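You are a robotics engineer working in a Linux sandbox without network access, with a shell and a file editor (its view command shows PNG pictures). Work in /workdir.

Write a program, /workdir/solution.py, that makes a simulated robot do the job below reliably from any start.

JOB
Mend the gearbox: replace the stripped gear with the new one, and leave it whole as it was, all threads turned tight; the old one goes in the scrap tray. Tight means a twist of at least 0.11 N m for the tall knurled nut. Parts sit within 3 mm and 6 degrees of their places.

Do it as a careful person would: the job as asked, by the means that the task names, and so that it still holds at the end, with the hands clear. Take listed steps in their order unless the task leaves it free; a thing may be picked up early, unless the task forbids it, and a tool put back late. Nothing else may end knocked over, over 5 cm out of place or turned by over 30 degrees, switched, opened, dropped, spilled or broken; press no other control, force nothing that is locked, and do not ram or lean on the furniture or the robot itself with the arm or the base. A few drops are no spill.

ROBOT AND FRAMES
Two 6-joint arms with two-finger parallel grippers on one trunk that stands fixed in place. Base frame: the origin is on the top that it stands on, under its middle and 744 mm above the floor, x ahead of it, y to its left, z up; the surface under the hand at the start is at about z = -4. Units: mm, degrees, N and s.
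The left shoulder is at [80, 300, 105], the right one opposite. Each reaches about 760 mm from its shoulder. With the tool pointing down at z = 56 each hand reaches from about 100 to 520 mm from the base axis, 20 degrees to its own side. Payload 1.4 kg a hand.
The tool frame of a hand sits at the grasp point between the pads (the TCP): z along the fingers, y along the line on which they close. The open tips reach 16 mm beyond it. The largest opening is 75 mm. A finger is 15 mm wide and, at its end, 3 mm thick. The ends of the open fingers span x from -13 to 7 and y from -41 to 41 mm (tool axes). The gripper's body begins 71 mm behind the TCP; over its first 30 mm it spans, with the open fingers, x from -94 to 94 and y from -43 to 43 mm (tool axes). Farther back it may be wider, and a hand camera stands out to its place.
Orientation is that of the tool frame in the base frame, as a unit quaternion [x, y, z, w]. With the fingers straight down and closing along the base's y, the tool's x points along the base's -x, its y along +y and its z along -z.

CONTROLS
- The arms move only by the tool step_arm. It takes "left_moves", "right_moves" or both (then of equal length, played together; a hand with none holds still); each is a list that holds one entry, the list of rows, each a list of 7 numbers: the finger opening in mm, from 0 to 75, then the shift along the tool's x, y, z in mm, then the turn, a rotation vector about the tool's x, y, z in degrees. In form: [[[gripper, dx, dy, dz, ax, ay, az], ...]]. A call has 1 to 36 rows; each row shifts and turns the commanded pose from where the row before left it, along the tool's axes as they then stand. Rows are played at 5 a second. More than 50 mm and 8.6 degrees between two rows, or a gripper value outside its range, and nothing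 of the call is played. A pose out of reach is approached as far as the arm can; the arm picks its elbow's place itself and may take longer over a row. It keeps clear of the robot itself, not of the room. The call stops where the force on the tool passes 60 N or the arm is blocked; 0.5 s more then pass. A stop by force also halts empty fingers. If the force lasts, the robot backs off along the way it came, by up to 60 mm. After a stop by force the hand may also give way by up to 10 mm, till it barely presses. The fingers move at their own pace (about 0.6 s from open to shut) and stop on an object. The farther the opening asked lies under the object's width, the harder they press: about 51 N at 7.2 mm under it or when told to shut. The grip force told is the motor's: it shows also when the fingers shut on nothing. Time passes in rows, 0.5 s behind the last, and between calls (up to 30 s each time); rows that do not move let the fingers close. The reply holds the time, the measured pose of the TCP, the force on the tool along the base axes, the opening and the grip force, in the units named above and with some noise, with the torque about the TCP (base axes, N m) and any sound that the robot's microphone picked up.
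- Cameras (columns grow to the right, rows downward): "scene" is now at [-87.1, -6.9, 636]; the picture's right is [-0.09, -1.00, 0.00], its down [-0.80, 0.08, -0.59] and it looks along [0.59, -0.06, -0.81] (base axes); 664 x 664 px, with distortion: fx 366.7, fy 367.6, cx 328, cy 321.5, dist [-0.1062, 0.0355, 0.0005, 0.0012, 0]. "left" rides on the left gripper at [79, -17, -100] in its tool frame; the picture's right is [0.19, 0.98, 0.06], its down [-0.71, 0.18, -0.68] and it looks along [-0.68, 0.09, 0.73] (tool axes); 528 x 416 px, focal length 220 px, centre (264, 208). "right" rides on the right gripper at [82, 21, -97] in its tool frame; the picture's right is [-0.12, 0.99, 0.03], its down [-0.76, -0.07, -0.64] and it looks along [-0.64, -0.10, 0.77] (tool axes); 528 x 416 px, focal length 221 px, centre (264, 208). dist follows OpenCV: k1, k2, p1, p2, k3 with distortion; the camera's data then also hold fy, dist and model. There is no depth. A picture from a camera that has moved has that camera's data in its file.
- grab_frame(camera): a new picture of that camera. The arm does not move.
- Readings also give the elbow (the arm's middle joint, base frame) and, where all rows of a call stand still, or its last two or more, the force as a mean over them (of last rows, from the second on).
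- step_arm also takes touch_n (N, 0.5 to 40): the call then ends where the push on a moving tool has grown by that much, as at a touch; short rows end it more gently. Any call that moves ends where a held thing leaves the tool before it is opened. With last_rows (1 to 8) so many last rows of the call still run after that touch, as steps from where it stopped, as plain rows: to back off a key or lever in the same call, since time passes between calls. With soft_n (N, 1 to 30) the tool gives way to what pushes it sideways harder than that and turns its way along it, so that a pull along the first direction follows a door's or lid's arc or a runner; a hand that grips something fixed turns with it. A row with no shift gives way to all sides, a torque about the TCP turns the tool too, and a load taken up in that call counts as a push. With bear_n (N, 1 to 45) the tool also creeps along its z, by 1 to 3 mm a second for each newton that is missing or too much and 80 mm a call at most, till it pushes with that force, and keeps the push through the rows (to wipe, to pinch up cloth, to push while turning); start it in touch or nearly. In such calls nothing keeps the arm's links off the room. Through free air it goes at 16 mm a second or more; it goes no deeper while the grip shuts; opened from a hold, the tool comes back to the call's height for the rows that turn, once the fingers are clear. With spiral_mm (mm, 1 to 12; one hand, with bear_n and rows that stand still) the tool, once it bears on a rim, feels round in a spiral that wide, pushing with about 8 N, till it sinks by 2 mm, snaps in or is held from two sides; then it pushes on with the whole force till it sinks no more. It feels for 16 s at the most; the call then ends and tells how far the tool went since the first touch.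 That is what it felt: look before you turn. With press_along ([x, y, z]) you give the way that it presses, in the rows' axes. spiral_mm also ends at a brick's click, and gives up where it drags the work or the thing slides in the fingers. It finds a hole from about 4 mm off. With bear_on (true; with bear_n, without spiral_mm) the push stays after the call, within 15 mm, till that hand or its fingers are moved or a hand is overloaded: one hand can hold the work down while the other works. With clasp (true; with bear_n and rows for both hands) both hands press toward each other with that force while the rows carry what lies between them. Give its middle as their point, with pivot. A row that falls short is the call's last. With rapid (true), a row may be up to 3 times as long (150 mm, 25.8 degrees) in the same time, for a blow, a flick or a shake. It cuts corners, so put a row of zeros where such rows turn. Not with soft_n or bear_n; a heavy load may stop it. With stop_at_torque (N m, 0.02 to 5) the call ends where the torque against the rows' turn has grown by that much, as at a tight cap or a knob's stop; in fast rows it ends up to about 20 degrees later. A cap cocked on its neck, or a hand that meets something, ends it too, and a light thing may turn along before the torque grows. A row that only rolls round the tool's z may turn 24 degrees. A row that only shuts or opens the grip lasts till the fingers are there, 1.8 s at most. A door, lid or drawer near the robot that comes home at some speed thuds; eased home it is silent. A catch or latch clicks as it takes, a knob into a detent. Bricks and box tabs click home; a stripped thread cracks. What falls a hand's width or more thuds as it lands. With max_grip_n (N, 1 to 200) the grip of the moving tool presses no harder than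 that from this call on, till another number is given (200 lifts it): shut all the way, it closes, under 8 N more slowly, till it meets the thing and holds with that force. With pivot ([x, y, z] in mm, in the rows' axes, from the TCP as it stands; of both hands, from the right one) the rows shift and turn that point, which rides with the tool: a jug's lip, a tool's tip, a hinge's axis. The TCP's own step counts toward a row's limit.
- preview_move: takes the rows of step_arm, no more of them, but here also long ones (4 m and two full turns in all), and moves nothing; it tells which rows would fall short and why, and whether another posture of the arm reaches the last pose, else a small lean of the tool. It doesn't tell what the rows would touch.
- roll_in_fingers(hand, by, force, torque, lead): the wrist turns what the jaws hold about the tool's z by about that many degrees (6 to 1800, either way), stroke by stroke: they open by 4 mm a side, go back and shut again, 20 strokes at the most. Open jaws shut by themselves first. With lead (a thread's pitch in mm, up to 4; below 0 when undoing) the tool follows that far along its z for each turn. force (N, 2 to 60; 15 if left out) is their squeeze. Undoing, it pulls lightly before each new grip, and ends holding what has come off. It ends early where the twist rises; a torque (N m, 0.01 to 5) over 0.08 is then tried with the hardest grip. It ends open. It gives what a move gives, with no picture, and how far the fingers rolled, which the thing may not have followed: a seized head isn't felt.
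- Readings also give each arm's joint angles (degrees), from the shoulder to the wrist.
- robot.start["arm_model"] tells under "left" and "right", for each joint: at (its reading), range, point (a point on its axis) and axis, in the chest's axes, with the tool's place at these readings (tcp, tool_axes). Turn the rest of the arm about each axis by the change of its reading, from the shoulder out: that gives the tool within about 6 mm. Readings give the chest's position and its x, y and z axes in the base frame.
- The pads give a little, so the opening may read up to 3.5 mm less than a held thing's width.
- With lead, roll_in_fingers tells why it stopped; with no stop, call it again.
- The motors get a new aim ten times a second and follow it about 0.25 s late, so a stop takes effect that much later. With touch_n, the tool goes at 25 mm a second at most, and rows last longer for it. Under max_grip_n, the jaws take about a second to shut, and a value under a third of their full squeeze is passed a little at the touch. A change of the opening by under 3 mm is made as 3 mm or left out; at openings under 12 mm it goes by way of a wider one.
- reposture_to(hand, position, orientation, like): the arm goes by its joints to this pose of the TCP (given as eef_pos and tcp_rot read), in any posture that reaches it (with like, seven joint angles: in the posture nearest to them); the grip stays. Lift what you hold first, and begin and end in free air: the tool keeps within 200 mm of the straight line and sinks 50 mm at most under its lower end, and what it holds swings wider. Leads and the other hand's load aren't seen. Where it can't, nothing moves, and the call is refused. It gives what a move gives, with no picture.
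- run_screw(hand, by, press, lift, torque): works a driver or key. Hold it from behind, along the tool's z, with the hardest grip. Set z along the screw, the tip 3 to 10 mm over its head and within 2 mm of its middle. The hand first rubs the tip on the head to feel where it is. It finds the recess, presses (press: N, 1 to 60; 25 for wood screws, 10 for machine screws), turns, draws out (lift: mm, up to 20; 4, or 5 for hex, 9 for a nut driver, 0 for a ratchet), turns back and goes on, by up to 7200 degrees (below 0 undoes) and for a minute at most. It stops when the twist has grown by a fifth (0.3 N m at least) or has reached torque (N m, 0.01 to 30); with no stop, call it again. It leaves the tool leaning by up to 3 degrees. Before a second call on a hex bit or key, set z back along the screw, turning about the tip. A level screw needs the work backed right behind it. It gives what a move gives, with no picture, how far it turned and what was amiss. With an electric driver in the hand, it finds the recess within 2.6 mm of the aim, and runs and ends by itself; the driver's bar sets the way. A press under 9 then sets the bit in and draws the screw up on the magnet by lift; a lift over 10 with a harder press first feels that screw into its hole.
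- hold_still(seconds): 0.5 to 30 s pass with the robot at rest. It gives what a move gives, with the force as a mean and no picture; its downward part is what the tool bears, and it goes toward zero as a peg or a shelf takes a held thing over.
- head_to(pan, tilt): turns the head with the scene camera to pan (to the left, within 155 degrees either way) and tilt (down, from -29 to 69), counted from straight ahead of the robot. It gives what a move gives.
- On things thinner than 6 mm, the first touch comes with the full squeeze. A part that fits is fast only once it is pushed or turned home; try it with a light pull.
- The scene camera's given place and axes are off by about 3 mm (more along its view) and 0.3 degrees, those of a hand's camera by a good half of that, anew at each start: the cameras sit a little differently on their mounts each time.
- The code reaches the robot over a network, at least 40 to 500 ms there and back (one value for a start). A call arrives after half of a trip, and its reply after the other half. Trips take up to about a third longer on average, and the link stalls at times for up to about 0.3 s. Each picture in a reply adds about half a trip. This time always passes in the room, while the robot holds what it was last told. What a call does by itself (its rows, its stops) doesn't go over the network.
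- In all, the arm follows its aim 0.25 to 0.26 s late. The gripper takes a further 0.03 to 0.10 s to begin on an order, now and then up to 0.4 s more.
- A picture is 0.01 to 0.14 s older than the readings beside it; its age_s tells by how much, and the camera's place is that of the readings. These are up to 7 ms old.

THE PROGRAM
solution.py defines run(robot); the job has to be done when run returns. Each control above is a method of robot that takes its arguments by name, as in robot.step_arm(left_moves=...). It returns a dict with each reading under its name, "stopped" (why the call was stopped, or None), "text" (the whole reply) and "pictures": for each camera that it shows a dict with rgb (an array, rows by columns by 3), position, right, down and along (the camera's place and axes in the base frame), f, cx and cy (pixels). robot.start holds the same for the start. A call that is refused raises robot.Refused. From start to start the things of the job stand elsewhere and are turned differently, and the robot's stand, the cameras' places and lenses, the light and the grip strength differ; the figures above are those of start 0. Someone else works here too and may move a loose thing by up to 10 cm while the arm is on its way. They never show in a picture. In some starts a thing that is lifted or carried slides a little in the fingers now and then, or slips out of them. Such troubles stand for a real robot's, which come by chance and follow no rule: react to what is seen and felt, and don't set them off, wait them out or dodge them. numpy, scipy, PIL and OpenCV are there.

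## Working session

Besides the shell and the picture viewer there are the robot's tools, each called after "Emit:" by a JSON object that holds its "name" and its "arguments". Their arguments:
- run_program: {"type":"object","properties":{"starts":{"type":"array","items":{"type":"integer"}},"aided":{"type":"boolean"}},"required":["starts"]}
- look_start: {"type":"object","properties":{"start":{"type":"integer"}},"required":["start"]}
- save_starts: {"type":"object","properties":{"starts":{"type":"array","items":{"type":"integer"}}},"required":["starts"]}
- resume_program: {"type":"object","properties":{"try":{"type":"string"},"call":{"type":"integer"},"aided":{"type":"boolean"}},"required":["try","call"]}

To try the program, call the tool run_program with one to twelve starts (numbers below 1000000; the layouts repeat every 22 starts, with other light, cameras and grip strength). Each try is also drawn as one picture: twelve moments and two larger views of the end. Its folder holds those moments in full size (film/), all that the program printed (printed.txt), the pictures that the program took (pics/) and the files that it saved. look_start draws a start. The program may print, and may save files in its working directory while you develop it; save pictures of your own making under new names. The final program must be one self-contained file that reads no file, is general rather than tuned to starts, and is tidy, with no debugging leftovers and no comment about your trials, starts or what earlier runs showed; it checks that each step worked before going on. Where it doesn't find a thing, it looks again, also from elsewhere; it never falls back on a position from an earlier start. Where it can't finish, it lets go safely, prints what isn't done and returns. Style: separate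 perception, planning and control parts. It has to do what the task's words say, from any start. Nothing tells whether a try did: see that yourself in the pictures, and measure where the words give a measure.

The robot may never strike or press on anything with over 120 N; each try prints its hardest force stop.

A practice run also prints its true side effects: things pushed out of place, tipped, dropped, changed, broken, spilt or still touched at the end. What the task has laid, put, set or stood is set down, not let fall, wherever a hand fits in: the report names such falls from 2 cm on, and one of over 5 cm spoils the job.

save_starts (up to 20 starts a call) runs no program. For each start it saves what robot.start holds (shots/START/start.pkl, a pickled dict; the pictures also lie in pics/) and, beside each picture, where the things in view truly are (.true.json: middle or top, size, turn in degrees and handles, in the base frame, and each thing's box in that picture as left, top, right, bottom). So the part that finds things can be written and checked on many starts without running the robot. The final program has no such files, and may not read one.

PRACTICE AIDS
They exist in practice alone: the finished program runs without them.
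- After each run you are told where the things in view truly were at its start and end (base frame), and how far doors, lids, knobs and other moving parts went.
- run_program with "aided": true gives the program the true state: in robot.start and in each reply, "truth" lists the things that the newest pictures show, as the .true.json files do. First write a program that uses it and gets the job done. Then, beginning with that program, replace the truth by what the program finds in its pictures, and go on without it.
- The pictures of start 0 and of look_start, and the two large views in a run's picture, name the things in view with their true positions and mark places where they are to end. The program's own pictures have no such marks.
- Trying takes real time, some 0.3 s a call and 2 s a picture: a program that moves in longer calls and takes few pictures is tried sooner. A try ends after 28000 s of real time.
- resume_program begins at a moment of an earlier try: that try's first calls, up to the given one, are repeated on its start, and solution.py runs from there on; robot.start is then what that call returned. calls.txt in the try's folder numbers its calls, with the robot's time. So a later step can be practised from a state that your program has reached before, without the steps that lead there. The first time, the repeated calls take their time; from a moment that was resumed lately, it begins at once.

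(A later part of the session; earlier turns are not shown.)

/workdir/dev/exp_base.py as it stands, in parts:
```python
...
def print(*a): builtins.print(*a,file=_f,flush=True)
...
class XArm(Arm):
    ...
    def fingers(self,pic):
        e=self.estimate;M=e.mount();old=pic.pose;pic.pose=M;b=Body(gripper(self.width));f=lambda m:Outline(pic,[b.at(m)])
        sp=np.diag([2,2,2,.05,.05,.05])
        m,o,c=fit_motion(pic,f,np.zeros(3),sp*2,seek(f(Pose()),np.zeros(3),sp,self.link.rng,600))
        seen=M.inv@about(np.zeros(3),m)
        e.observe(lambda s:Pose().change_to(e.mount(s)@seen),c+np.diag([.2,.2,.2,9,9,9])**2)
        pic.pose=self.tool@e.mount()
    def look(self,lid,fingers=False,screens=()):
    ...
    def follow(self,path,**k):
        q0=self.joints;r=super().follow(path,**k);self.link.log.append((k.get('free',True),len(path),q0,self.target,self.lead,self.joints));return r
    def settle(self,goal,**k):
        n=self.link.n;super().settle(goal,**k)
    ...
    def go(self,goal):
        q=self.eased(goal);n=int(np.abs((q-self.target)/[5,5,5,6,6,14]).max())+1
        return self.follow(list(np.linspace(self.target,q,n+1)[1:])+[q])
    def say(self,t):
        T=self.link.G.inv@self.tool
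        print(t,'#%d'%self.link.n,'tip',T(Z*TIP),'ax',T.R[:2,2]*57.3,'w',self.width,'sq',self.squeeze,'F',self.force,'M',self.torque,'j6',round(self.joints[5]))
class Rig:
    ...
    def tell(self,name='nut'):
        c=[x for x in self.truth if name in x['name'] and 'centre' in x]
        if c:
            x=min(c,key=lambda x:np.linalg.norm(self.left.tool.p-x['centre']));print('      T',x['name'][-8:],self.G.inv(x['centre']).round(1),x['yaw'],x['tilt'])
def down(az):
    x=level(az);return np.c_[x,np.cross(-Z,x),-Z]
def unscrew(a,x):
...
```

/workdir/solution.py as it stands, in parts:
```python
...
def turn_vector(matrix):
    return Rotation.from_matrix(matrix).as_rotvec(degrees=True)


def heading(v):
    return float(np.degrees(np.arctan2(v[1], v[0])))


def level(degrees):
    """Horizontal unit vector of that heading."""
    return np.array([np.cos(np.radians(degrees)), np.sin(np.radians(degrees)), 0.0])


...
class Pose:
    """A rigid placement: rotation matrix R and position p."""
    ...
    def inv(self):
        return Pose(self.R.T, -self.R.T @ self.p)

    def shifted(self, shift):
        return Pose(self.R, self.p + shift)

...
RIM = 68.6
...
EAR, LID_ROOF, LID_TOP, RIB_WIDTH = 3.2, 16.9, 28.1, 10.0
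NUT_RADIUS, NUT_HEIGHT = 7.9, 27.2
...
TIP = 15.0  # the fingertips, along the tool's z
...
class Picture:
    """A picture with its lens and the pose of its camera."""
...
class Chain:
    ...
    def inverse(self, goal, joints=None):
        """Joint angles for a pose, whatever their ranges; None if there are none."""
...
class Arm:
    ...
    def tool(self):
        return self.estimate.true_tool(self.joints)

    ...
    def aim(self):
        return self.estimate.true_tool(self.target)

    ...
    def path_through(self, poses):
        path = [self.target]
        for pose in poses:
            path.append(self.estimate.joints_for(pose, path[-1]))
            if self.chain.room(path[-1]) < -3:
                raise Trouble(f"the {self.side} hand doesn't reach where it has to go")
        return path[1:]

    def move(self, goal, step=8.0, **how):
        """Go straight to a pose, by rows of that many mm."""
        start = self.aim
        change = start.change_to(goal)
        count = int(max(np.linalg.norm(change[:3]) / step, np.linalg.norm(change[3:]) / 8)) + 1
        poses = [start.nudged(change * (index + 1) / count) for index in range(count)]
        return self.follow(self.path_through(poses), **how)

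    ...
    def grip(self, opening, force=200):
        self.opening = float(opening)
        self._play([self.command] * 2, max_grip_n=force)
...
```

```bash
cd /workdir; grep -v "look" runs/010_start12/log.txt | cut -c1-150 | sed -e ':a;N;$!ba;s/\n      T/ T/g'; for s in 7 21; do echo == $s; grep -E "^(nut|lid|stripped|off)|STOP|>" runs/010_start$s/log.txt | cut -c1-100; done
```

```text
      T rled nut [45.3 -0.5 83. ] 13.0 0
off 8 #87 tip [ 46.57  -0.   114.6 ] ax [4.   1.98] w 14.2 sq 50.8 F [ 1.7 -0.9 -0.5] M [ 0.02 -0.03  0.03] j6 107 T rled nut [ 48.3  -0.5 112. ] -77.0 4
nut 0 0 from [  0.31   0.01 -12.09] to [-1.14  1.28 -4.22] F [-0.2 -0.1  0.3] 14.2 T rled nut [45.3 -0.5 87. ] 174.0 0
nut 0 0.6 from [ -0.28  -0.02 -10.9 ] to [-1.02 -0.19 -4.8 ] F [ 3.9 -1.8  2.4] 14.2 T rled nut [45.3 -0.5 87. ] 174.0 0
nut 0 1.2 from [  1.3   -0.1  -12.49] to [-0.68  0.12 -4.7 ] F [ 0.7  0.  -3.7] 14.2 T rled nut [45.3 -0.5 87. ] 174.0 0
nut 0 1.8 from [  1.49   0.17 -12.47] to [  1.83   0.47 -10.18] F [ 1.5 -0.6  4.3] 14.2 T rled nut [44.3 -2.4 93. ] 174.0 1
nut 0 2.6 from [  2.57  -0.1  -12.47] to [  2.43  -0.92 -10.24] F [ 1.7 -1.3  5.7] 14.2 T rled nut [44.3 -4.4 93. ] 174.0 0
nut 1 0.6 from [ -0.08  -0.01 -11.39] to [-1.01  0.29 -4.71] F [-0.1 -0.7 -0.5] 14.2 T rled nut [45.3 -0.5 87. ] 174.0 0
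nut 1 1.2 from [ 0.18  1.63 -9.77] to [-0.92 -0.09 -5.28] F [ 0.3 -1.  -0.1] 14.2 T rled nut [45.3 -0.5 88. ] 174.0 1
nut 1 1.8 from [  0.66   1.73 -12.32] to [-1.09  1.35 -4.56] F [ 0.2 -1.5  0.5] 14.2 T rled nut [45.3 -0.5 87. ] 174.0 0
nut 1 2.6 from [ -0.37   3.4  -12.62] to [-0.91  0.49 -5.55] F [ 0.6 -0.1  0. ] 14.2 T rled nut [45.3 -0.5 88. ] 174.0 0
down -4 #181 tip [ -69.41 -126.1    17.37] ax [0.02 0.18] w 14.2 sq 50.8 F [-0.7 -0.8  2.4] M [0.01 0.06 0.01] j6 -38
let go #183 tip [ -69.03 -126.71   17.57] ax [-0.08  0.23] w 28.2 sq 0.0 F [ 0.6 -0.4  0.1] M [ 0.04 -0.02  0.01] j6 -38 T rled nut [ -69.9 -125.5   14. ] 120.0 0 T rled nut [ -69.9 -125.5   14. ] 120.0 0 T rled nut [-45.7   0.1  83. ] -89.0 0
off 9 #260 tip [-44.35  -0.15 114.35] ax [3.51 3.  ] w 14.1 sq 51.0 F [ 1.1 -0.5  0.2] M [0. 0. 0.] j6 104 T rled nut [-41.7   0.1 112. ] 52.0 5
down -4 #265 tip [-131.01 -116.72   17.  ] ax [ 0.12 -0.27] w 14.1 sq 51.0 F [0.6 0.1 5.8] M [ 0.   -0.03 -0.04] j6 -53
let go #267 tip [-131.11 -117.55   16.5 ] ax [ 0.08 -0.39] w 28.2 sq 0.1 F [ 2.2 -0.5  1.3] M [-0.04  0.04 -0.07] j6 -53 T rled nut [-132.7 -117.4   14. ] -123.0 0 T rled nut [-132.7 -117.4   14. ] -123.0 0
lid #281 tip [ 0.15 -0.05 83.37] ax [-0.14  0.13] w 10.4 sq 51.1 F [ 0.7 -1.5  1.5] M [-0.08  0.07  0.04] j6 -48
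lid 0 0 from [  0.39   0.96 -16.33] to [-0.85 -0.68 -5.72] F [ 0.8 -0.4  0.7] 10.4 T rbox lid [ 0.3 -0.7 86. ] -89.0 0
lid 0 0.6 from [  1.79   0.2  -16.  ] to [-0.07  0.28 -6.11] F [ 0.4 -0.7  0.3] 10.4 T rbox lid [-0.7  0.3 86. ] -89.0 0
lid 0 1.2 from [  0.9    0.22 -14.94] to [ 0.14  0.22 -6.28] F [ 0.7 -0.3  0. ] 10.4 T rbox lid [-0.7  0.3 86. ] -89.0 1
lid 0 1.8 from [  1.04   0.2  -15.69] to [  2.42  -0.15 -13.64] F [-2.  -0.4  4.8] 10.4 T rbox lid [-1.7 -1.6 94. ] -89.0 1
lid 0 2.6 from [  3.15   0.62 -15.57] to [  1.61  -0.54 -13.82] F [ 0.1 -1.1  4.8] 10.4 T rbox lid [-1.7 -0.6 95. ] -89.0 1
lid 1 0.6 from [ -0.19   0.74 -16.13] to [-0.01  0.34 -6.57] F [-0.4  0.4  0.1] 10.4 T rbox lid [-0.7  0.3 87. ] -89.0 0
lid 1 1.2 from [  0.48   1.94 -15.68] to [ -0.63   1.16 -14.04] F [-1.3 -0.1  3.3] 10.4 T rbox lid [ 0.4  1.3 95. ] -89.0 1
lid 1 1.8 from [  0.62   1.89 -16.12] to [ -0.83   2.43 -13.73] F [ 1.5 -2.4  5. ] 10.4 T rbox lid [ 0.4  2.3 94. ] -89.0 1
lid 1 2.6 from [ -0.05   2.67 -15.3 ] to [ -0.88   3.45 -14.04] F [1.3 0.3 4.7] 10.4 T rbox lid [ 0.4  3.3 95. ] -89.0 1
     > 382 left hand out of reach, approached as far as the arm can: row 3 (row 3: the arm would meet the robot's body; short by 16.0 mm and 0.0 degre
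     > 383 left hand out of reach, approached as far as the arm can: row 1 (row 1: the arm would meet the robot's body; short by 20.0 mm and 0.0 degre
     > 384 left hand out of reach, approached as far as the arm can: row 1 (row 1: the arm would meet the robot's body; short by 15.0 mm and 0.0 degre
     > 385 left hand out of reach, approached as far as the arm can: row 1 (row 1: the arm would meet the robot's body; short by 17.0 mm and 0.0 degre
     > 386 left hand out of reach, approached as far as the arm can: row 1 (row 1: the arm would meet the robot's body; short by 16.0 mm and 0.0 degre
     > 387 left hand out of reach, approached as far as the arm can: row 1 (row 1: the arm would meet the robot's body; short by 17.0 mm and 0.0 degre
     > 388 left hand out of reach, approached as far as the arm can: row 1 (row 1: the arm would meet the robot's body; short by 16.0 mm and 0.0 degre
     > 389 left hand out of reach, approached as far as the arm can: row 1 (row 1: the arm would meet the robot's body; short by 16.0 mm and 0.0 degre
     > 390 left hand out of reach, approached as far as the arm can: row 1 (row 1: the arm would meet the robot's body; short by 16.0 mm and 0.0 degre
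     > 391 left hand out of reach, approached as far as the arm can: row 1 (row 1: the arm would meet the robot's body; short by 18.0 mm and 0.0 degre
down -4 #391 tip [ -99.63 -190.18   77.35] ax [0.21 0.09] w 10.4 sq 50.5 F [ 1.5 -2.7  9.8] M [0.23 0.27 0.  ] j6 -25
let go #393 tip [-101.56 -189.33  130.36] ax [0.22 0.36] w 24.3 sq 0.0 F [ 0.2  0.4 -0.8] M [-0.02  0.01 -0.05] j6 -25 T rled nut [ -69.9 -125.5   14. ] 120.0 0
     > 394 left hand out of reach, approached as far as the arm can: row 5 (row 5: joint 4 at its end (1 is at the shoulder); short by 6.0 mm and 0.0  T rled nut [ -69.9 -125.5   14. ] 120.0 0
     > 396 left hand out of reach, approached as far as the arm can: row 1 (row 1: joint 4 at its end (1 is at the shoulder); short by 4.0 mm and 0.0  T rbox lid [-109.6 -165.8   15. ] -127.0 0
gear #411 tip [-10.45  -2.95  65.37] ax [0.  0.1] w 14.1 sq 50.8 F [ 0.1 -0.2  0.5] M [-0.01 -0.02 -0.02] j6 -2
lift #412 tip [-10.19  -3.4   72.37] ax [-0.16 -0.05] w 14.1 sq 51.2 F [-0.6  1.  -2. ] M [-0.05 -0.01 -0.02] j6 -2 T ped gear [-10.7  -2.5  74. ] -89.0 0
lift #413 tip [-10.89  -2.84  77.65] ax [-0.21 -0.15] w 14.1 sq 51.3 F [-1.2  0.7 -1.2] M [-0.01 -0.03  0.02] j6 -2 T ped gear [-10.7  -2.5  79. ] -89.0 0
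lift #414 tip [-9.69 -1.66 83.1 ] ax [ 0.16 -0.05] w 14.1 sq 51.1 F [-0.4 -0.3  0.2] M [ 0.   -0.02  0.02] j6 -2 T ped gear [-9.7 -1.5 85. ] -89.0 0
lift #415 tip [-10.21  -2.75  88.99] ax [-0.28 -0.06] w 14.1 sq 51.3 F [ 0.   0.1 -0.9] M [-0.04 -0.05 -0.01] j6 -2 T ped gear [-9.7 -2.5 90. ] -89.0 0
lift #416 tip [-11.07  -2.25  94.84] ax [-0.3 -0.1] w 14.1 sq 51.0 F [-1.   0.8 -2.3] M [-0.01 -0.05  0.01] j6 -2 T ped gear [-9.7 -2.5 96. ] -89.0 0
stripped 0 0 from [  0.24   0.17 -23.12] to [  0.49   0.32 -11.7 ] F [-1.8  1.5 -1. ] 14.1 T ped gear [-10.7  -3.5  79. ] -89.0 0
stripped 0 0.6 from [  0.29   0.11 -23.22] to [  0.41  -0.56 -12.58] F [ 0.  -0.2  0.3] 14.1 T ped gear [-10.7  -3.5  80. ] -89.0 1
stripped 0 1.2 from [  1.37  -0.08 -23.35] to [  0.77   0.03 -11.02] F [-0.4 -0.2  0.3] 14.1 T ped gear [-10.7  -3.5  78. ] -89.0 1
stripped 0 1.8 from [  1.72  -0.16 -22.69] to [ 0.89  0.41 -9.95] F [-0.8  0.6  0.7] 14.1 T ped gear [-10.7  -3.5  77. ] -88.0 0
stripped 0 2.6 from [  2.51  -0.04 -23.48] to [  2.55  -0.04 -16.94] F [ 2.3 -1.5  6.7] 14.1 T ped gear [-12.8  -5.4  84. ] -88.0 1
stripped 1 0.6 from [ -0.04   0.38 -23.09] to [ -0.35  -0.28 -12.67] F [ 0.  -0.6  0.6] 14.1 T ped gear [-9.7 -2.5 80. ] -88.0 1
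stripped 1 1.2 from [ -0.12   1.16 -23.47] to [ -0.13   0.55 -12.41] F [ 1.  -0.5  0.6] 14.1 T ped gear [-10.7  -2.5  79. ] -88.0 0
stripped 1 1.8 from [  0.02   1.95 -23.09] to [  0.56   0.74 -11.7 ] F [-0.1  0.7  0.4] 14.1 T ped gear [-10.7  -2.5  79. ] -88.0 0
stripped 1 2.6 from [ -0.56   2.58 -22.59] to [  0.53   0.85 -12.61] F [0.3 0.4 0.6] 14.1 T ped gear [-10.7  -2.5  80. ] -88.0 0
down -4 #499 tip [  28.49 -150.2    11.76] ax [0.01 0.02] w 14.1 sq 51.2 F [ 0.4 -1.   5.9] M [ 0.    0.08 -0.01] j6 -22
let go #501 tip [  26.87 -150.66   10.43] ax [-0.11  0.01] w 28.0 sq 0.2 F [ 1.1 -1.1 -0.1] M [ 0.   -0.03 -0.02] j6 -22 T rled nut [ -69.9 -125.5   14. ] 120.0 0 T rled nut [ -69.9 -125.5   14. ] 120.0 0 T ped gear [  25.7 -150.1   12. ] -141.0 0
== 7
off 10 #97 tip [ 47.02   0.85 117.48] ax [3.7  1.23] w 14.8 sq 58.2 F [ 1.  -1.1 -1. ] M [-0.02  0. 
nut 0 0 from [  0.17   0.06 -11.92] to [-1.21 -0.11 -5.27] F [ 1.  -0.3  2. ] 14.8
nut 0 0.6 from [  0.5    0.12 -11.51] to [-1.11 -1.34 -5.43] F [ 2.6 -1.5  3.3] 14.8
nut 0 1.2 from [  1.1   -1.42 -12.37] to [  1.19   0.24 -10.9 ] F [ 3.  -2.5  7.4] 14.8
nut 0 1.8 from [  1.74   0.   -11.78] to [  2.04  -0.05 -10.92] F [ 1.1 -2.9  6.6] 14.8
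nut 0 2.6 from [  3.05  -0.96 -11.76] to [  2.27  -0.28 -10.79] F [ 1.7 -2.6  7.9] 14.8
nut 1 0.6 from [  0.21   0.64 -12.11] to [  0.54  -0.28 -10.7 ] F [ 1.5 -0.6  7. ] 14.8
nut 1 1.2 from [  0.09   1.47 -12.05] to [  0.28   0.81 -10.99] F [ 2.6 -2.5  7.4] 14.8
nut 1 1.8 from [  0.55   1.03 -11.66] to [  0.16   1.52 -10.66] F [ 1.9 -0.5  6.9] 14.5
nut 1 2.6 from [ -0.23   2.58 -12.44] to [ -0.71   2.59 -11.05] F [ 2.7 -3.8  5.6] 14.5
off 10 #273 tip [-47.58   0.32 117.61] ax [2.43 1.37] w 14.5 sq 57.9 F [ 0.4 -0.2 -1.8] M [-0.02 -0.
lid #289 tip [-0.22  0.22 86.99] ax [-0.11 -0.01] w 11.0 sq 58.2 F [ 0.5 -1.3 -0.5] M [ 0.05  0.01 -
lid 0 0 from [  0.05  -0.11 -16.08] to [-0.34 -0.68 -6.07] F [ 0.6 -0.5  0.1] 11.0
lid 0 0.6 from [  0.68  -0.52 -16.58] to [ 0.7   0.35 -6.05] F [-0.1 -1.6  1.7] 11.0
lid 0 1.2 from [  1.34  -0.54 -16.35] to [ 0.84 -0.37 -5.52] F [ 1.6 -1.6  0.5] 11.0
lid 0 1.8 from [  1.93  -0.14 -15.79] to [ 0.78  0.05 -6.62] F [ 2.1 -2.   1.1] 11.0
lid 0 2.6 from [  2.69   0.21 -16.21] to [  3.38  -0.01 -14.83] F [ 1.  -1.8  7.6] 11.0
lid 1 0.6 from [ -0.02   0.59 -16.52] to [-0.24 -0.63 -5.58] F [ 0.5 -0.4 -0.1] 11.0
lid 1 1.2 from [  0.62   1.43 -15.82] to [-0.73  0.42 -7.32] F [ 1.6 -2.   1.3] 11.0
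lid 1 1.8 from [  1.36   1.77 -15.78] to [-0.66  0.39 -6.4 ] F [ 0.7 -1.   0.5] 11.0
lid 1 2.6 from [  1.04   1.34 -15.85] to [ -0.4    2.65 -14.99] F [ 1.  -3.7  7.5] 11.0
     > 382 the left upper arm leant on something, up to 5 N
     > 383 left hand out of reach, approached as far as the arm can: row 1 (row 1: the arm would mee
     > 383 the left upper arm leant on something, up to 5 N
     > 384 left hand out of reach, approached as far as the arm can: row 1 (row 1: the arm would mee
     > 385 left hand out of reach, approached as far as the arm can: row 1 (row 1: the arm would mee
     > 386 left hand out of reach, approached as far as the arm can: row 1 (row 1: the arm would mee
     > 387 left hand out of reach, approached as far as the arm can: row 1 (row 1: the arm would mee
     > 388 left hand out of reach, approached as far as the arm can: row 1 (row 1: the arm would mee
     > 389 left hand out of reach, approached as far as the arm can: row 1 (row 1: the arm would mee
     > 390 left hand out of reach, approached as far as the arm can: row 1 (row 1: the arm would mee
     > 391 left hand out of reach, approached as far as the arm can: row 1 (row 1: the arm would mee
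     > 392 left hand out of reach, approached as far as the arm can: row 1 (row 1: the arm would mee
     > 393 left hand out of reach, approached as far as the arm can: row 1 (row 1: joint 4 at its en
     > 393 the left upper arm leant on something, up to 8 N
     > 395 left hand out of reach, approached as far as the arm can: row 2 (row 2: joint 4 at its en
     > 397 left hand out of reach, approached as far as the arm can: row 1 (row 1: joint 4 at its en
stripped 0 0 from [  0.33   0.19 -22.53] to [ -0.37   0.09 -11.12] F [ 2.3 -2.1  0.3] 14.5
stripped 0 0.6 from [  0.45   0.12 -23.42] to [  0.22   0.21 -11.01] F [ 1.2 -0.2  0.6] 14.5
stripped 0 1.2 from [  0.98  -0.16 -23.19] to [  0.36   0.08 -13.26] F [0.4 0.5 0.8] 14.5
stripped 0 1.8 from [  1.42  -0.04 -23.67] to [  2.96   0.11 -17.59] F [ 1.8 -0.7  6.4] 14.5
stripped 0 2.6 from [  2.72  -0.46 -23.26] to [  2.91  -0.03 -17.69] F [ 1.1 -1.4  7.1] 14.5
stripped 1 0.6 from [  0.7    1.1  -21.41] to [ -0.4   -0.29 -12.11] F [-0.5  0.4  0.6] 14.5
stripped 1 1.2 from [  0.09   0.89 -22.95] to [  0.2    0.8  -11.98] F [ 0.8 -0.6  1.4] 14.5
stripped 1 1.8 from [ -0.33   1.74 -23.28] to [ -0.05   1.46 -11.43] F [-1.7 -0.2  1.3] 14.5
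stripped 1 2.6 from [  0.2    2.47 -22.97] to [ -0.09   1.61 -11.65] F [ 1.3 -1.4  1.1] 14.5
== 21
off 6 #62 tip [ 44.77   0.05 112.41] ax [3.47 2.63] w 13.3 sq 59.8 F [ 0.2 -1.5  0.2] M [ 0.   -0.03
nut 0 0 from [ -0.02  -0.57 -12.85] to [-0.76  0.62 -3.68] F [-0.3  0.5 -0.1] 13.3
nut 0 0.6 from [  0.44   0.19 -12.29] to [-0.34 -0.3  -3.78] F [ 0.2 -0.1  0.2] 13.3
nut 0 1.2 from [  1.69  -0.8  -12.2 ] to [-0.54  0.75 -3.9 ] F [ 1.2 -1.5  1.5] 13.3
nut 0 1.8 from [  1.97  -0.67 -12.49] to [ 1.31  0.99 -9.4 ] F [-1.1  0.6  4.3] 13.3
nut 0 2.6 from [  2.68  -0.13 -12.05] to [ 2.32 -1.05 -9.57] F [ 2.1 -1.2  6.5] 13.3
nut 1 0.6 from [  0.15   1.3  -12.03] to [-0.59 -0.85 -3.93] F [ 1.9 -2.1  2.6] 13.3
nut 1 1.2 from [ -0.01   1.25 -12.22] to [-0.56  0.84 -3.9 ] F [ 0.8 -1.   2.1] 13.3
nut 1 1.8 from [ -0.23   1.38 -12.  ] to [ 0.05  2.3  -9.51] F [ 0.6 -0.6  4.8] 13.3
nut 1 2.6 from [ -0.06   2.83 -12.03] to [-0.7   1.77 -8.29] F [ 1.4 -1.7  4.7] 13.3
off 7 #212 tip [-43.56  -0.24 112.89] ax [2.93 2.39] w 13.3 sq 58.8 F [ 2.1 -1.9  1.1] M [ 0.02 -0.0
lid #233 tip [-0.01  0.67 82.49] ax [-0.01  0.13] w 10.2 sq 59.2 F [ 0.2  0.9 -0.3] M [ 0.02 -0.03  
lid 0 0 from [ -0.28   0.2  -16.93] to [-0.37  0.09 -7.25] F [ 0.  -0.8 -0.2] 10.2
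lid 0 0.6 from [  0.44   0.24 -16.26] to [ 0.46 -0.3  -6.44] F [ 0.1 -0.2 -0.5] 10.2
lid 0 1.2 from [  1.41  -0.41 -15.61] to [ 1.01  0.38 -6.63] F [ 0.7 -3.5  0.5] 10.2
lid 0 1.8 from [  1.81   0.11 -16.45] to [ 1.07  0.73 -6.4 ] F [-0.3 -1.7  0.2] 10.2
lid 0 2.6 from [  2.62  -0.35 -16.04] to [  2.58   0.62 -13.6 ] F [ 0.8 -2.   6.4] 10.2
lid 1 0.6 from [  0.11   0.62 -16.12] to [-0.52  0.43 -6.46] F [-0.3  0.3 -0.7] 10.2
lid 1 1.2 from [  0.06   1.45 -16.49] to [-0.19 -0.06 -5.98] F [-0.3  1.4 -0.8] 10.2
lid 1 1.8 from [  0.05   1.87 -15.4 ] to [ 0.94  1.15 -7.28] F [0.3 0.  0.4] 10.2
lid 1 2.6 from [  0.44   1.78 -15.21] to [ -0.8    2.69 -13.74] F [ 0.8 -2.1  5.6] 10.2
     > 313 the left upper arm leant on something, up to 5 N
     > 314 left hand out of reach, approached as far as the arm can: row 1 (row 1: the arm would mee
     > 314 the left upper arm leant on something, up to 10 N
     > 315 left hand out of reach, approached as far as the arm can: row 1 (row 1: the arm would mee
     > 316 left hand out of reach, approached as far as the arm can: row 1 (row 1: the arm would mee
     > 317 left hand out of reach, approached as far as the arm can: row 1 (row 1: the arm would mee
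     > 318 left hand out of reach, approached as far as the arm can: row 1 (row 1: the arm would mee
     > 319 left hand out of reach, approached as far as the arm can: row 1 (row 1: the arm would mee
     > 320 left hand out of reach, approached as far as the arm can: row 1 (row 1: the arm would mee
     > 321 left hand out of reach, approached as far as the arm can: row 1 (row 1: the arm would mee
     > 322 left hand out of reach, approached as far as the arm can: row 1 (row 1: the arm would mee
     > 323 left hand out of reach, approached as far as the arm can: row 1 (row 1: the arm would mee
     > 324 left hand out of reach, approached as far as the arm can: row 1 (row 1: joint 4 at its en
     > 324 the left upper arm leant on something, up to 7 N
     > 326 left hand out of reach, approached as far as the arm can: row 1 (row 1: joint 4 at its en
stripped 0 0 from [ -0.21   0.43 -22.87] to [ -0.21  -0.55 -14.3 ] F [ 0.3 -0.7  1. ] 13.9
stripped 0 0.6 from [ -0.16  -1.1  -22.8 ] to [  0.1    1.36 -11.3 ] F [ 0.4 -1.5  1.7] 13.6
stripped 0 1.2 from [  1.4    0.09 -23.16] to [  0.15   0.44 -11.34] F [ 1.4 -1.3  1.7] 13.6
stripped 0 1.8 from [  1.62  -0.42 -22.74] to [  1.05   0.77 -11.95] F [-0.4 -0.3  0.4] 13.6
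stripped 0 2.6 from [  2.38  -0.14 -23.09] to [  2.21   0.03 -16.46] F [0.  0.  5.8] 13.6
stripped 1 0.6 from [  0.04   0.69 -22.79] to [ -0.43   0.17 -14.78] F [ 0.7 -0.9  2.6] 13.6
stripped 1 1.2 from [ -0.1    1.38 -22.52] to [  0.05   0.41 -11.67] F [0.3 0.2 0.4] 13.6
stripped 1 1.8 from [ -0.13   1.68 -23.12] to [ -0.58   0.88 -12.43] F [ 0.8 -0.3  0.9] 13.6
stripped 1 2.6 from [ -0.41   2.26 -23.16] to [ -0.4    3.23 -16.5 ] F [ 1.  -1.   5.4] 13.6
```

```bash
cd /workdir && cat > dev/exp4.py <<'E'
def run(robot):
  rig=Rig(robot)
  try:
    a=rig.left;G=rig.G;yaw=heading(G.R@X)
    a.fingers(Picture(robot.start['pictures']['left']))
    a.move(a.aim.shifted([-20,0,35]))
    home=heading(a.chain.points[0]-G.p);rig.tag='whole'
    for az,off in((60,[-20,-30,150]),(-50,[20,-10,145]),(0,[30,0,140])):
        a.go(Pose(down(home+az),G(off)));a.look(1,True)
    for x,force in((-48,200),(48,25)):
        rig.tag='nut';unscrew(a,x);s=a.scale
        base=G(np.array([x,0,RIM+EAR])*s);home=heading(a.chain.points[0]-base)
        at=lambda az,z:Pose(down(home+az),base+Z*z-down(home+az)@a.held)
        a.go(at(115,18));a.look(1);a.settle(at(115,13),within=.4);a.move(at(115,4),step=1,free=False);a.say('on');rig.tell()
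        z=4.5;tight=0
        for k in range(14):
            o=[]
            for az in np.arange(115,-115,-23):
                a.follow(a.path_through([at(az-11.5,z),at(az-23,z)]),push=4,free=False);z-=.05;o.append(a.torque[2])
            print('   tq',np.array(o));a.say('stroke %d'%k);rig.tell()
            z=max(z,0)
            a.follow([a.target],free=False);a.grip(26)
            if np.mean(o[-3:])>.12:tight+=1
            if tight>1:break
            a.held=Z*(TIP-8+NUT_HEIGHT*s)
            a.follow(a.path_through([at(az,z) for az in np.linspace(-115,115,13)[1:]]));a.settle(at(115,z),within=.6);a.grip(0,force)
        a.follow(a.path_through([at(az,z) for az in np.linspace(-115,0,7)[1:]]));a.settle(at(0,z),within=.6);a.grip(0)
        for sg in(-1,1):
            o=[];az0=0 if sg<0 else -40
            for d in np.arange(2,41,2):
                a.follow(a.path_through([at(az0+sg*d,z)]),free=False);o.append((a.torque[2],min([x for x in rig.truth if 'nut' in x['name']],key=lambda t:np.linalg.norm(a.tool.p-t['centre']))['yaw']))
            print(np.array(o).T)
        a.grip(26);a.move(a.aim.shifted(Z*30))
    for arm in(rig.left,):
      for z in(30,140):
        for roll in(0,60,110):
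          o=[]
          for r in(130,150,170,190,210):
            g=Pose(down(-40+180+roll),arm.chain.points[0]*[1,1,0]+level(-40)*r+Z*z);e=arm.command.inv@g
            t=robot.preview_move(left_moves=[[[75.,*map(float,e.p),*map(float,turn_vector(e.R))]]])
            o.append((r,'body' in t['text'],arm.chain.inverse(g).round()[1:4].tolist()))
          print(z,roll,o)
    print(t)
  finally: pickle.dump(rig.views,open('views.pkl','wb'));pickle.dump(rig.log,open('log.pkl','wb'))
E
cat src/[0-8]*.py dev/exp_base.py dev/exp4.py > solution.py
```

```text
(no output)
```

Emit:
{"name": "run_program", "arguments": {"starts": [15,38], "aided": true}}

```text
start 15: the program ran to its end; ended at 917 s after 654 calls; force stops 0; side effects: none; picture: runs/011_start15/film.png
truly, at the start (base frame, mm): new gear middle [167.0, -6.0, 8.0], turned -28.0 degrees; gearbox lid middle [232.0, 113.0, 80.0], turned -85.0 degrees; tall knurled nut middle [228.0, 161.0, 82.0], turned -85.0 degrees; tall knurled nut middle [237.0, 66.0, 82.0], turned -85.0 degrees; scrap top [305.0, -20.0, 0.0], turned -82.0 degrees; gearbox leaflet middle [507.0, 102.0, 125.0], turned -93.0 degrees; scrap tray middle [305.0, -20.0, 9.0], turned -82.0 degrees
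truly, at the end (base frame, mm): new gear middle [167.0, -6.0, 8.0], turned -28.0 degrees; gearbox lid middle [232.0, 113.0, 79.0], turned -85.0 degrees; tall knurled nut middle [228.0, 161.0, 82.0], turned 118.0 degrees; tall knurled nut middle [237.0, 66.0, 82.0], turned 138.0 degrees; scrap top [305.0, -20.0, 0.0], turned -82.0 degrees; scrap tray middle [305.0, -20.0, 9.0], turned -82.0 degrees; gearbox leaflet middle [507.0, 102.0, 125.0], turned -93.0 degrees

start 38: the program ran to its end; ended at 943 s after 658 calls; force stops 0; side effects: the hand isn't clear of sg nut; picture: runs/011_start38/film.png
truly, at the start (base frame, mm): new gear middle [180.0, 75.0, 6.0], turned -126.0 degrees; gearbox lid middle [267.0, 126.0, 78.0], turned -85.0 degrees; tall knurled nut middle [262.0, 174.0, 81.0], turned 38.0 degrees; tall knurled nut middle [271.0, 79.0, 81.0], turned -85.0 degrees; scrap top [272.0, -48.0, -2.0], turned -98.0 degrees; gearbox leaflet middle [537.0, 199.0, 118.0], turned -93.0 degrees; scrap tray middle [272.0, -48.0, 8.0], turned -98.0 degrees
truly, at the end (base frame, mm): new gear middle [180.0, 75.0, 6.0], turned -126.0 degrees; gearbox lid middle [267.0, 126.0, 78.0], turned -85.0 degrees; tall knurled nut middle [262.0, 174.0, 81.0], turned 75.0 degrees; tall knurled nut middle [271.0, 79.0, 81.0], turned -13.0 degrees; scrap top [272.0, -48.0, -2.0], turned -98.0 degrees; scrap tray middle [272.0, -48.0, 8.0], turned -98.0 degrees; gearbox leaflet middle [537.0, 199.0, 118.0], turned -93.0 degrees
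```

```bash
cd /workdir; grep -v "look" runs/011_start15/log.txt | cut -c1-220 | sed -e ':a;N;$!ba;s/\n      T/ T/g' | sed 's/  */ /g';  grep -E "tq|^ ?\[|>|STOP" runs/011_start38/log.txt | sed 's/  */ /g'
```

```text
 T rled nut [-47.9 -0.2 86. ] -85.0 0
off 9 #86 tip [-47.16 0.14 118.69] ax [2.64 1.31] w 13.9 sq 58.0 F [ 0.4 -1. -0.5] M [-0.03 -0.06 0.02] j6 103 T rled nut [-44.9 -0.4 116. ] 57.0 3
on #93 tip [-48.31 -0.11 94.83] ax [-0.11 -0.11] w 13.9 sq 57.4 F [-0.1 0.1 0.2] M [ 0.01 0.03 -0.01] j6 104 T rled nut [-47.9 -0.2 92. ] 56.0 2
 tq [0.06 0.04 0. 0.07 0.03 0.03 0.06 0. 0.08 0.03]
stroke 0 #103 tip [-48.34 -0.62 93.87] ax [ 0.2 -0.34] w 13.9 sq 58.1 F [-2.1 0.2 2.1] M [-0.04 -0.08 0.03] j6 -104 T rled nut [-47.9 -0.2 91. ] -172.0 0
 tq [ 0.04 0.04 0.04 0.08 0.07 0.05 0.05 0.03 -0.03 0.02]
stroke 1 #120 tip [-47.54 -0.28 93.16] ax [-0.05 0.03] w 13.9 sq 58.2 F [ 1.2 -0.2 5.4] M [-0.07 0.06 0.02] j6 -104 T rled nut [-47.9 -0.2 90. ] -44.0 0
 tq [ 0.05 0.01 -0.01 0.04 0.06 0.05 0.07 0.02 0.05 0.08]
stroke 2 #137 tip [-48.5 0.66 93.44] ax [-0.21 -0.05] w 14.3 sq 58.1 F [ 0.8 -0.8 6. ] M [-0.15 -0.17 0.08] j6 -104 T rled nut [-47.9 -0.2 89. ] 86.0 0
 tq [0.04 0.02 0.03 0.09 0.04 0.06 0.06 0.03 0.04 0.05]
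stroke 3 #153 tip [-47.75 -0.01 92.84] ax [-0.08 0.07] w 13.9 sq 58.3 F [0.1 0.6 4.4] M [-0.25 -0.07 0.05] j6 -104 T rled nut [-47.9 -0.2 89. ] -142.0 0
 tq [0.03 0.03 0.08 0.04 0.08 0.04 0.05 0. 0.04 0.05]
stroke 4 #169 tip [-48.01 0.49 91.54] ax [-0.24 0.3 ] w 13.9 sq 57.9 F [ 1.7 -1.6 3.9] M [-0.19 0.02 0.05] j6 -104 T rled nut [-47.9 -0.2 88. ] -14.0 0
 tq [ 0.06 -0.03 0.05 0.03 0.09 0.06 0.01 0.04 0.09 0.07]
stroke 5 #187 tip [-48.24 0.02 91.46] ax [ 0.04 -0.19] w 14.3 sq 58.1 F [ 1.6 -1.4 6.9] M [0.13 0.16 0.07] j6 -104 T rled nut [-47.9 -0.2 88. ] 116.0 0
 tq [0.05 0.08 0.07 0.07 0.03 0.04 0.03 0. 0.07 0.03]
stroke 6 #206 tip [-48.6 -0. 90.1] ax [-0.12 -0.02] w 13.9 sq 57.7 F [-0.2 -0.2 5.1] M [-0.22 -0.1 0.03] j6 -104 T rled nut [-47.9 -0.2 87. ] -111.0 0
 tq [0.09 0.04 0.08 0.04 0.02 0.05 0.04 0.03 0.07 0.07]
stroke 7 #226 tip [-48.32 0.51 90.58] ax [-0.25 0.35] w 13.9 sq 57.8 F [ 0.7 -1.7 5.3] M [-0.13 0.01 0.07] j6 -103 T rled nut [-47.9 -0.2 87. ] 17.0 0
 tq [0.07 0.1 0.04 0.03 0. 0.05 0.03 0.02 0.07 0.1 ]
stroke 8 #242 tip [-47.91 -0.02 90.4 ] ax [-0.11 0.29] w 14.3 sq 57.9 F [ 1.7 -1.3 6.2] M [0.07 0.12 0.1 ] j6 -103 T rled nut [-47.9 -0.2 86. ] 149.0 0
 tq [0.2 0.42 0.37 0.28 0.22 0.41 0.47 0.38 0.21 0.16]
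stroke 9 #258 tip [-47.18 -0.66 88.07] ax [ 0.18 -0.13] w 14.3 sq 57.9 F [ 2.4 -1.2 5.5] M [0.05 0.18 0.16] j6 -102 T rled nut [-47.9 -0.2 86. ] 119.0 0
 tq [0.29 0.44 0.49 0.26 0.31 0.46 0.42 0.26 0.29 0.41]
stroke 10 #277 tip [-48.34 -0.45 87.99] ax [ 0.27 -0.34] w 14.3 sq 57.6 F [ 1. -0.9 2.2] M [ 0. -0.03 0.41] j6 -102 T rled nut [-47.9 -0.2 86. ] 117.0 0
[[ 0.18 0.18 0.11 0.2 0.19 0.22 0.44 0.34 0.44 0.52 0.41 0.36 0.26 0.37 0.23 0.25 0.15 0.13 0.21 0.08]
 [116. 116. 116. 116. 116. 116. 116. 116. 116. 115. 115. 115. 115. 114. 114. 114. 114. 114. 114. 114. ]]
[[ -0.04 -0.19 -0.31 -0.37 -0.36 -0.34 -0.31 -0.25 -0.25 -0.29 -0.3 -0.17 -0.2 -0.15 -0.17 -0.17 -0.23 -0.38 -0.32 -0.54]
 [114. 114. 114. 115. 115. 115. 115. 116. 116. 116. 116. 116. 116. 117. 117. 117. 117. 117. 117. 118. ]] T rled nut [47.6 0.5 86. ] -85.0 0
off 9 #393 tip [ 46.87 -0.6 116.99] ax [3.33 0.4 ] w 13.9 sq 58.3 F [ 2.9 -1.7 0.9] M [-0.01 0.02 -0.01] j6 106 T rled nut [ 47.5 -0.5 114. ] 54.0 3
on #404 tip [47.65 0.17 93.47] ax [0.14 0.21] w 13.9 sq 58.1 F [2. 0.2 1.2] M [ 0.15 0.27 -0.01] j6 106 T rled nut [47.6 0.5 91. ] 53.0 0
 tq [ 0.02 0.05 0.06 0. 0.05 -0.03 0.02 0.03 0.05 0.07]
stroke 0 #414 tip [47.34 0.55 93.22] ax [0.15 0.06] w 13.9 sq 57.8 F [ 1.3 -3.3 6.8] M [0.05 0.17 0.07] j6 -107 T rled nut [47.6 0.5 90. ] -178.0 0
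 tq [-0.01 0.06 0.04 0.09 0.05 0.02 0.05 0.01 0.06 0.06]
stroke 1 #428 tip [48.09 0.09 93.63] ax [0.15 0.28] w 14.9 sq 20.9 F [ 2.5 -2.1 6.9] M [0.04 0.15 0.06] j6 -107 T rled nut [47.6 0.5 90. ] -49.0 0
 tq [ 0.04 0.06 0.05 0.05 -0.03 0. 0.06 0.04 0.06 0.05]
stroke 2 #442 tip [48.03 -1.03 93.08] ax [0.03 0.08] w 14.6 sq 22.8 F [ 2.1 -3.4 6.4] M [0.06 0.16 0.05] j6 -107 T rled nut [47.6 0.5 89. ] 82.0 0
 tq [0.04 0.06 0.07 0.04 0.06 0.07 0.04 0.05 0.06 0.05]
stroke 3 #456 tip [48.25 -0.93 92.54] ax [0.15 0. ] w 14.6 sq 20.7 F [0.7 0.3 3.6] M [-0.02 0.04 0.05] j6 -107 T rled nut [47.6 0.5 89. ] -149.0 0
 tq [0.09 0.04 0.03 0.06 0.03 0.06 0.05 0.07 0.04 0.09]
stroke 4 #473 tip [47.88 -1.03 91.08] ax [-0.08 -0.17] w 14.9 sq 23.5 F [ 1.9 -1.6 5.1] M [-0.26 0.13 0.09] j6 -107 T rled nut [47.6 0.5 88. ] -19.0 0
 tq [0.03 0.07 0.05 0.05 0.05 0.03 0.07 0.05 0.04 0.06]
stroke 5 #491 tip [47.29 0.09 90.77] ax [ 0.07 -0.29] w 14.6 sq 21.0 F [ 0.2 -2.4 4.6] M [-0.05 0.06 0.06] j6 -107 T rled nut [47.6 0.5 88. ] 112.0 0
 tq [0.06 0.03 0.08 0.07 0.05 0.04 0.05 0.06 0.07 0.02]
stroke 6 #510 tip [47.73 -0.61 90.72] ax [-0.05 -0.04] w 14.6 sq 21.0 F [0. 0.8 0.3] M [-0.29 -0.05 0.02] j6 -107 T rled nut [47.6 0.5 87. ] -119.0 0
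 tq [0.04 0.03 0.03 0. 0.06 0.07 0. 0.05 0.04 0.04]
stroke 7 #525 tip [47.43 -0.06 90.5 ] ax [0.15 0.06] w 14.9 sq 21.3 F [ 0.4 -1. 3.2] M [-0.15 -0.02 0.04] j6 -107 T rled nut [47.6 0.5 87. ] 11.0 0
 tq [ 0.05 0.05 0.07 0.09 0.05 0.03 0.02 0.04 -0.01 0.09]
stroke 8 #542 tip [47.23 0.28 89.47] ax [ 0.17 -0.04] w 14.6 sq 22.2 F [ 1.6 -1.4 5. ] M [0.01 0.09 0.09] j6 -106 T rled nut [47.6 0.5 86. ] 143.0 0
 tq [0.21 0.29 0.06 0.14 0.14 0.32 0.24 0.12 0.27 0.27]
stroke 9 #558 tip [47.46 0.56 87.74] ax [ 0.45 -0.03] w 14.9 sq 24.8 F [ 1.2 -2.5 5.3] M [0.07 0.11 0.27] j6 -106 T rled nut [47.6 0.5 86. ] 130.0 0
 tq [0.18 0.23 0.15 0.23 0.24 0.1 0.19 0.24 0.25 0.38]
stroke 10 #576 tip [47.31 -0.16 88.1 ] ax [ 0.24 -0.52] w 14.9 sq 25.1 F [ 1. -2.6 5.6] M [0.05 0. 0.38] j6 -106 T rled nut [47.6 0.5 86. ] 129.0 0
[[ 0.13 0.29 0.31 0.22 0.12 0.09 0.17 0.23 0.28 0.32 0.45 0.3 0.35 0.38 0.37 0.37 0.32 0.29 0.32 0.22]
 [129. 129. 129. 128. 128. 128. 128. 128. 128. 127. 126. 124. 123. 122. 121. 121. 120. 120. 120. 120. ]]
[[ 0.01 -0.24 -0.27 -0.32 -0.21 -0.15 -0.18 -0.11 -0.17 -0.2 -0.34 -0.31 -0.3 -0.43 -0.24 -0.35 -0.18 -0.18 -0.14 -0.27]
 [120. 120. 120. 120. 120. 120. 120. 121. 121. 121. 121. 121. 123. 125. 127. 129. 131. 134. 136. 138. ]]
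30 0 [(130, True, [-18.0, 142.0, 56.0]), (150, True, [-13.0, 138.0, 55.0]), (170, False, [-9.0, 135.0, 54.0]), (190, False, [-4.0, 131.0, 53.0]), (210, False, [0.0, 126.0, 53.0])]
30 60 [(130, False, [-23.0, 145.0, 58.0]), (150, False, [-18.0, 142.0, 56.0]), (170, False, [-13.0, 138.0, 55.0]), (190, False, [-8.0, 134.0, 54.0]), (210, False, [-4.0, 130.0, 53.0])]
30 110 [(130, False, [-33.0, 150.0, 63.0]), (150, False, [-27.0, 147.0, 60.0]), (170, False, [-22.0, 144.0, 58.0]), (190, False, [-17.0, 141.0, 56.0]), (210, False, [-12.0, 137.0, 55.0])]
140 0 [(130, False, [-21.0, 119.0, 83.0]), (150, False, [-17.0, 116.0, 81.0]), (170, False, [-13.0, 112.0, 80.0]), (190, False, [-8.0, 109.0, 79.0]), (210, False, [-4.0, 105.0, 79.0])]
140 60 [(130, False, [-25.0, 121.0, 85.0]), (150, False, [-21.0, 118.0, 83.0]), (170, False, [-17.0, 115.0, 81.0]), (190, False, [-12.0, 112.0, 80.0]), (210, False, [-8.0, 109.0, 79.0])]
140 110 [(130, False, [-33.0, 125.0, 89.0]), (150, False, [-29.0, 123.0, 86.0]), (170, False, [-24.0, 120.0, 84.0]), (190, False, [-20.0, 118.0, 82.0]), (210, False, [-16.0, 115.0, 81.0])]
{'stopped': None, 'text': 'every row is in reach', 'every row is in reach': '', 'truth': [{'name': 'new gear', 'centre': [167.0, -6.0, 8.0], 'size': [36.0, 36.0, 24.0], 'yaw': -28.0, 'tilt': 0, 'foot_top_z': [-4.0, 20.0]
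 tq [ 0.04 -0.01 0.07 0.05 0.03 0.03 0.03 0.01 0.07 0.05]
 tq [0.04 0.07 0.08 0.08 0.04 0.05 0.09 0.04 0.05 0.04]
 tq [0.01 0.01 0.06 0.05 0.06 0.08 0.03 0.04 0.01 0.07]
 tq [0.04 0.05 0.03 0.06 0.01 0.04 0.06 0.1 0.01 0. ]
 tq [0.04 0.11 0.06 0.03 0.05 0.06 0.06 0.04 0.06 0.03]
 tq [0.04 0.05 0.01 0.1 0. 0.06 0.03 0.02 0.01 0.03]
 tq [0.06 0.04 0.04 0.07 0.08 0.03 0.04 0.03 0.05 0.03]
 tq [0.08 0.06 0.04 0.05 0. 0.05 0.06 0.03 0.01 0.02]
 tq [ 0.04 0. 0.05 0.06 0.09 0.08 0.03 0.03 0.04 -0.01]
 tq [-0.01 0.03 0.08 0.02 0.06 0.06 0.28 0.56 0.67 0.4 ]
 tq [0.45 0.46 0.66 0.71 0.38 0.54 0.61 0.68 0.35 0.45]
[[ 0.16 0.41 0.76 0.68 0.7 0.75 0.74 0.82 0.7 0.76 0.83 0.62 0.57 0.57 0.58 0.51 0.66 0.43 0.38 0.38]
 [73. 73. 72. 72. 72. 71. 71. 70. 70. 69. 69. 68. 68. 68. 67. 67. 67. 67. 66. 66. ]]
[[ 0.11 -0.1 -0.25 -0.44 -0.71 -0.68 -0.69 -0.71 -0.69 -0.84 -0.64 -0.71 -0.61 -0.58 -0.64 -0.71 -0.58 -0.55 -0.51 -0.44]
 [66. 66. 66. 67. 67. 67. 68. 69. 69. 70. 70. 71. 71. 72. 72. 73. 73. 74. 74. 74. ]]
 tq [0.03 0.03 0.08 0.07 0.03 0.03 0.06 0.05 0.05 0.07]
 tq [0.05 0.06 0.06 0.05 0.08 0.05 0.04 0.1 0.03 0.07]
 tq [ 0.04 0.03 -0.01 0.04 0.03 0.03 0.04 0.05 0.02 0.05]
 tq [0.05 0.01 0.04 0.06 0.06 0.06 0.03 0.02 0.06 0.05]
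 tq [0.07 0.06 0.02 0.08 0.03 0.07 0.06 0.1 0.05 0.08]
 tq [ 0.03 0.07 0.04 0.06 0.04 0. 0.06 0.02 -0.01 0.07]
 tq [0.08 0.06 0.08 0.06 0.05 0.02 0.03 0.06 0.04 0.09]
 tq [-0.01 0.02 0.04 0.06 0.05 0.09 0.01 0.09 0.03 0.06]
 tq [ 0.04 0.07 0.03 0.03 0.04 0.06 -0.01 0.02 0.02 0.06]
 tq [0.06 0.03 0.04 0.04 0. 0.09 0.22 0.26 0.47 0.42]
 tq [0.43 0.17 0.28 0.32 0.39 0.25 0.2 0.34 0.24 0.31]
[[ 0.2 0.51 0.41 0.56 0.45 0.5 0.64 0.54 0.51 0.71 0.59 0.63 0.64 0.83 0.61 0.57 0.56 0.73 0.54 0.57]
 [-23. -24. -25. -27. -29. -30. -32. -33. -35. -37. -38. -39. -41. -42. -42. -43. -43. -43. -44. -44. ]]
[[ 0.27 -0.08 -0.24 -0.4 -0.49 -0.69 -0.62 -0.55 -0.54 -0.47 -0.45 -0.41 -0.39 -0.47 -0.33 -0.32 -0.25 -0.35 -0.29 -0.26]
 [-44. -44. -44. -44. -43. -42. -40. -39. -37. -35. -33. -30. -28. -26. -24. -22. -20. -18. -15. -13. ]]
```

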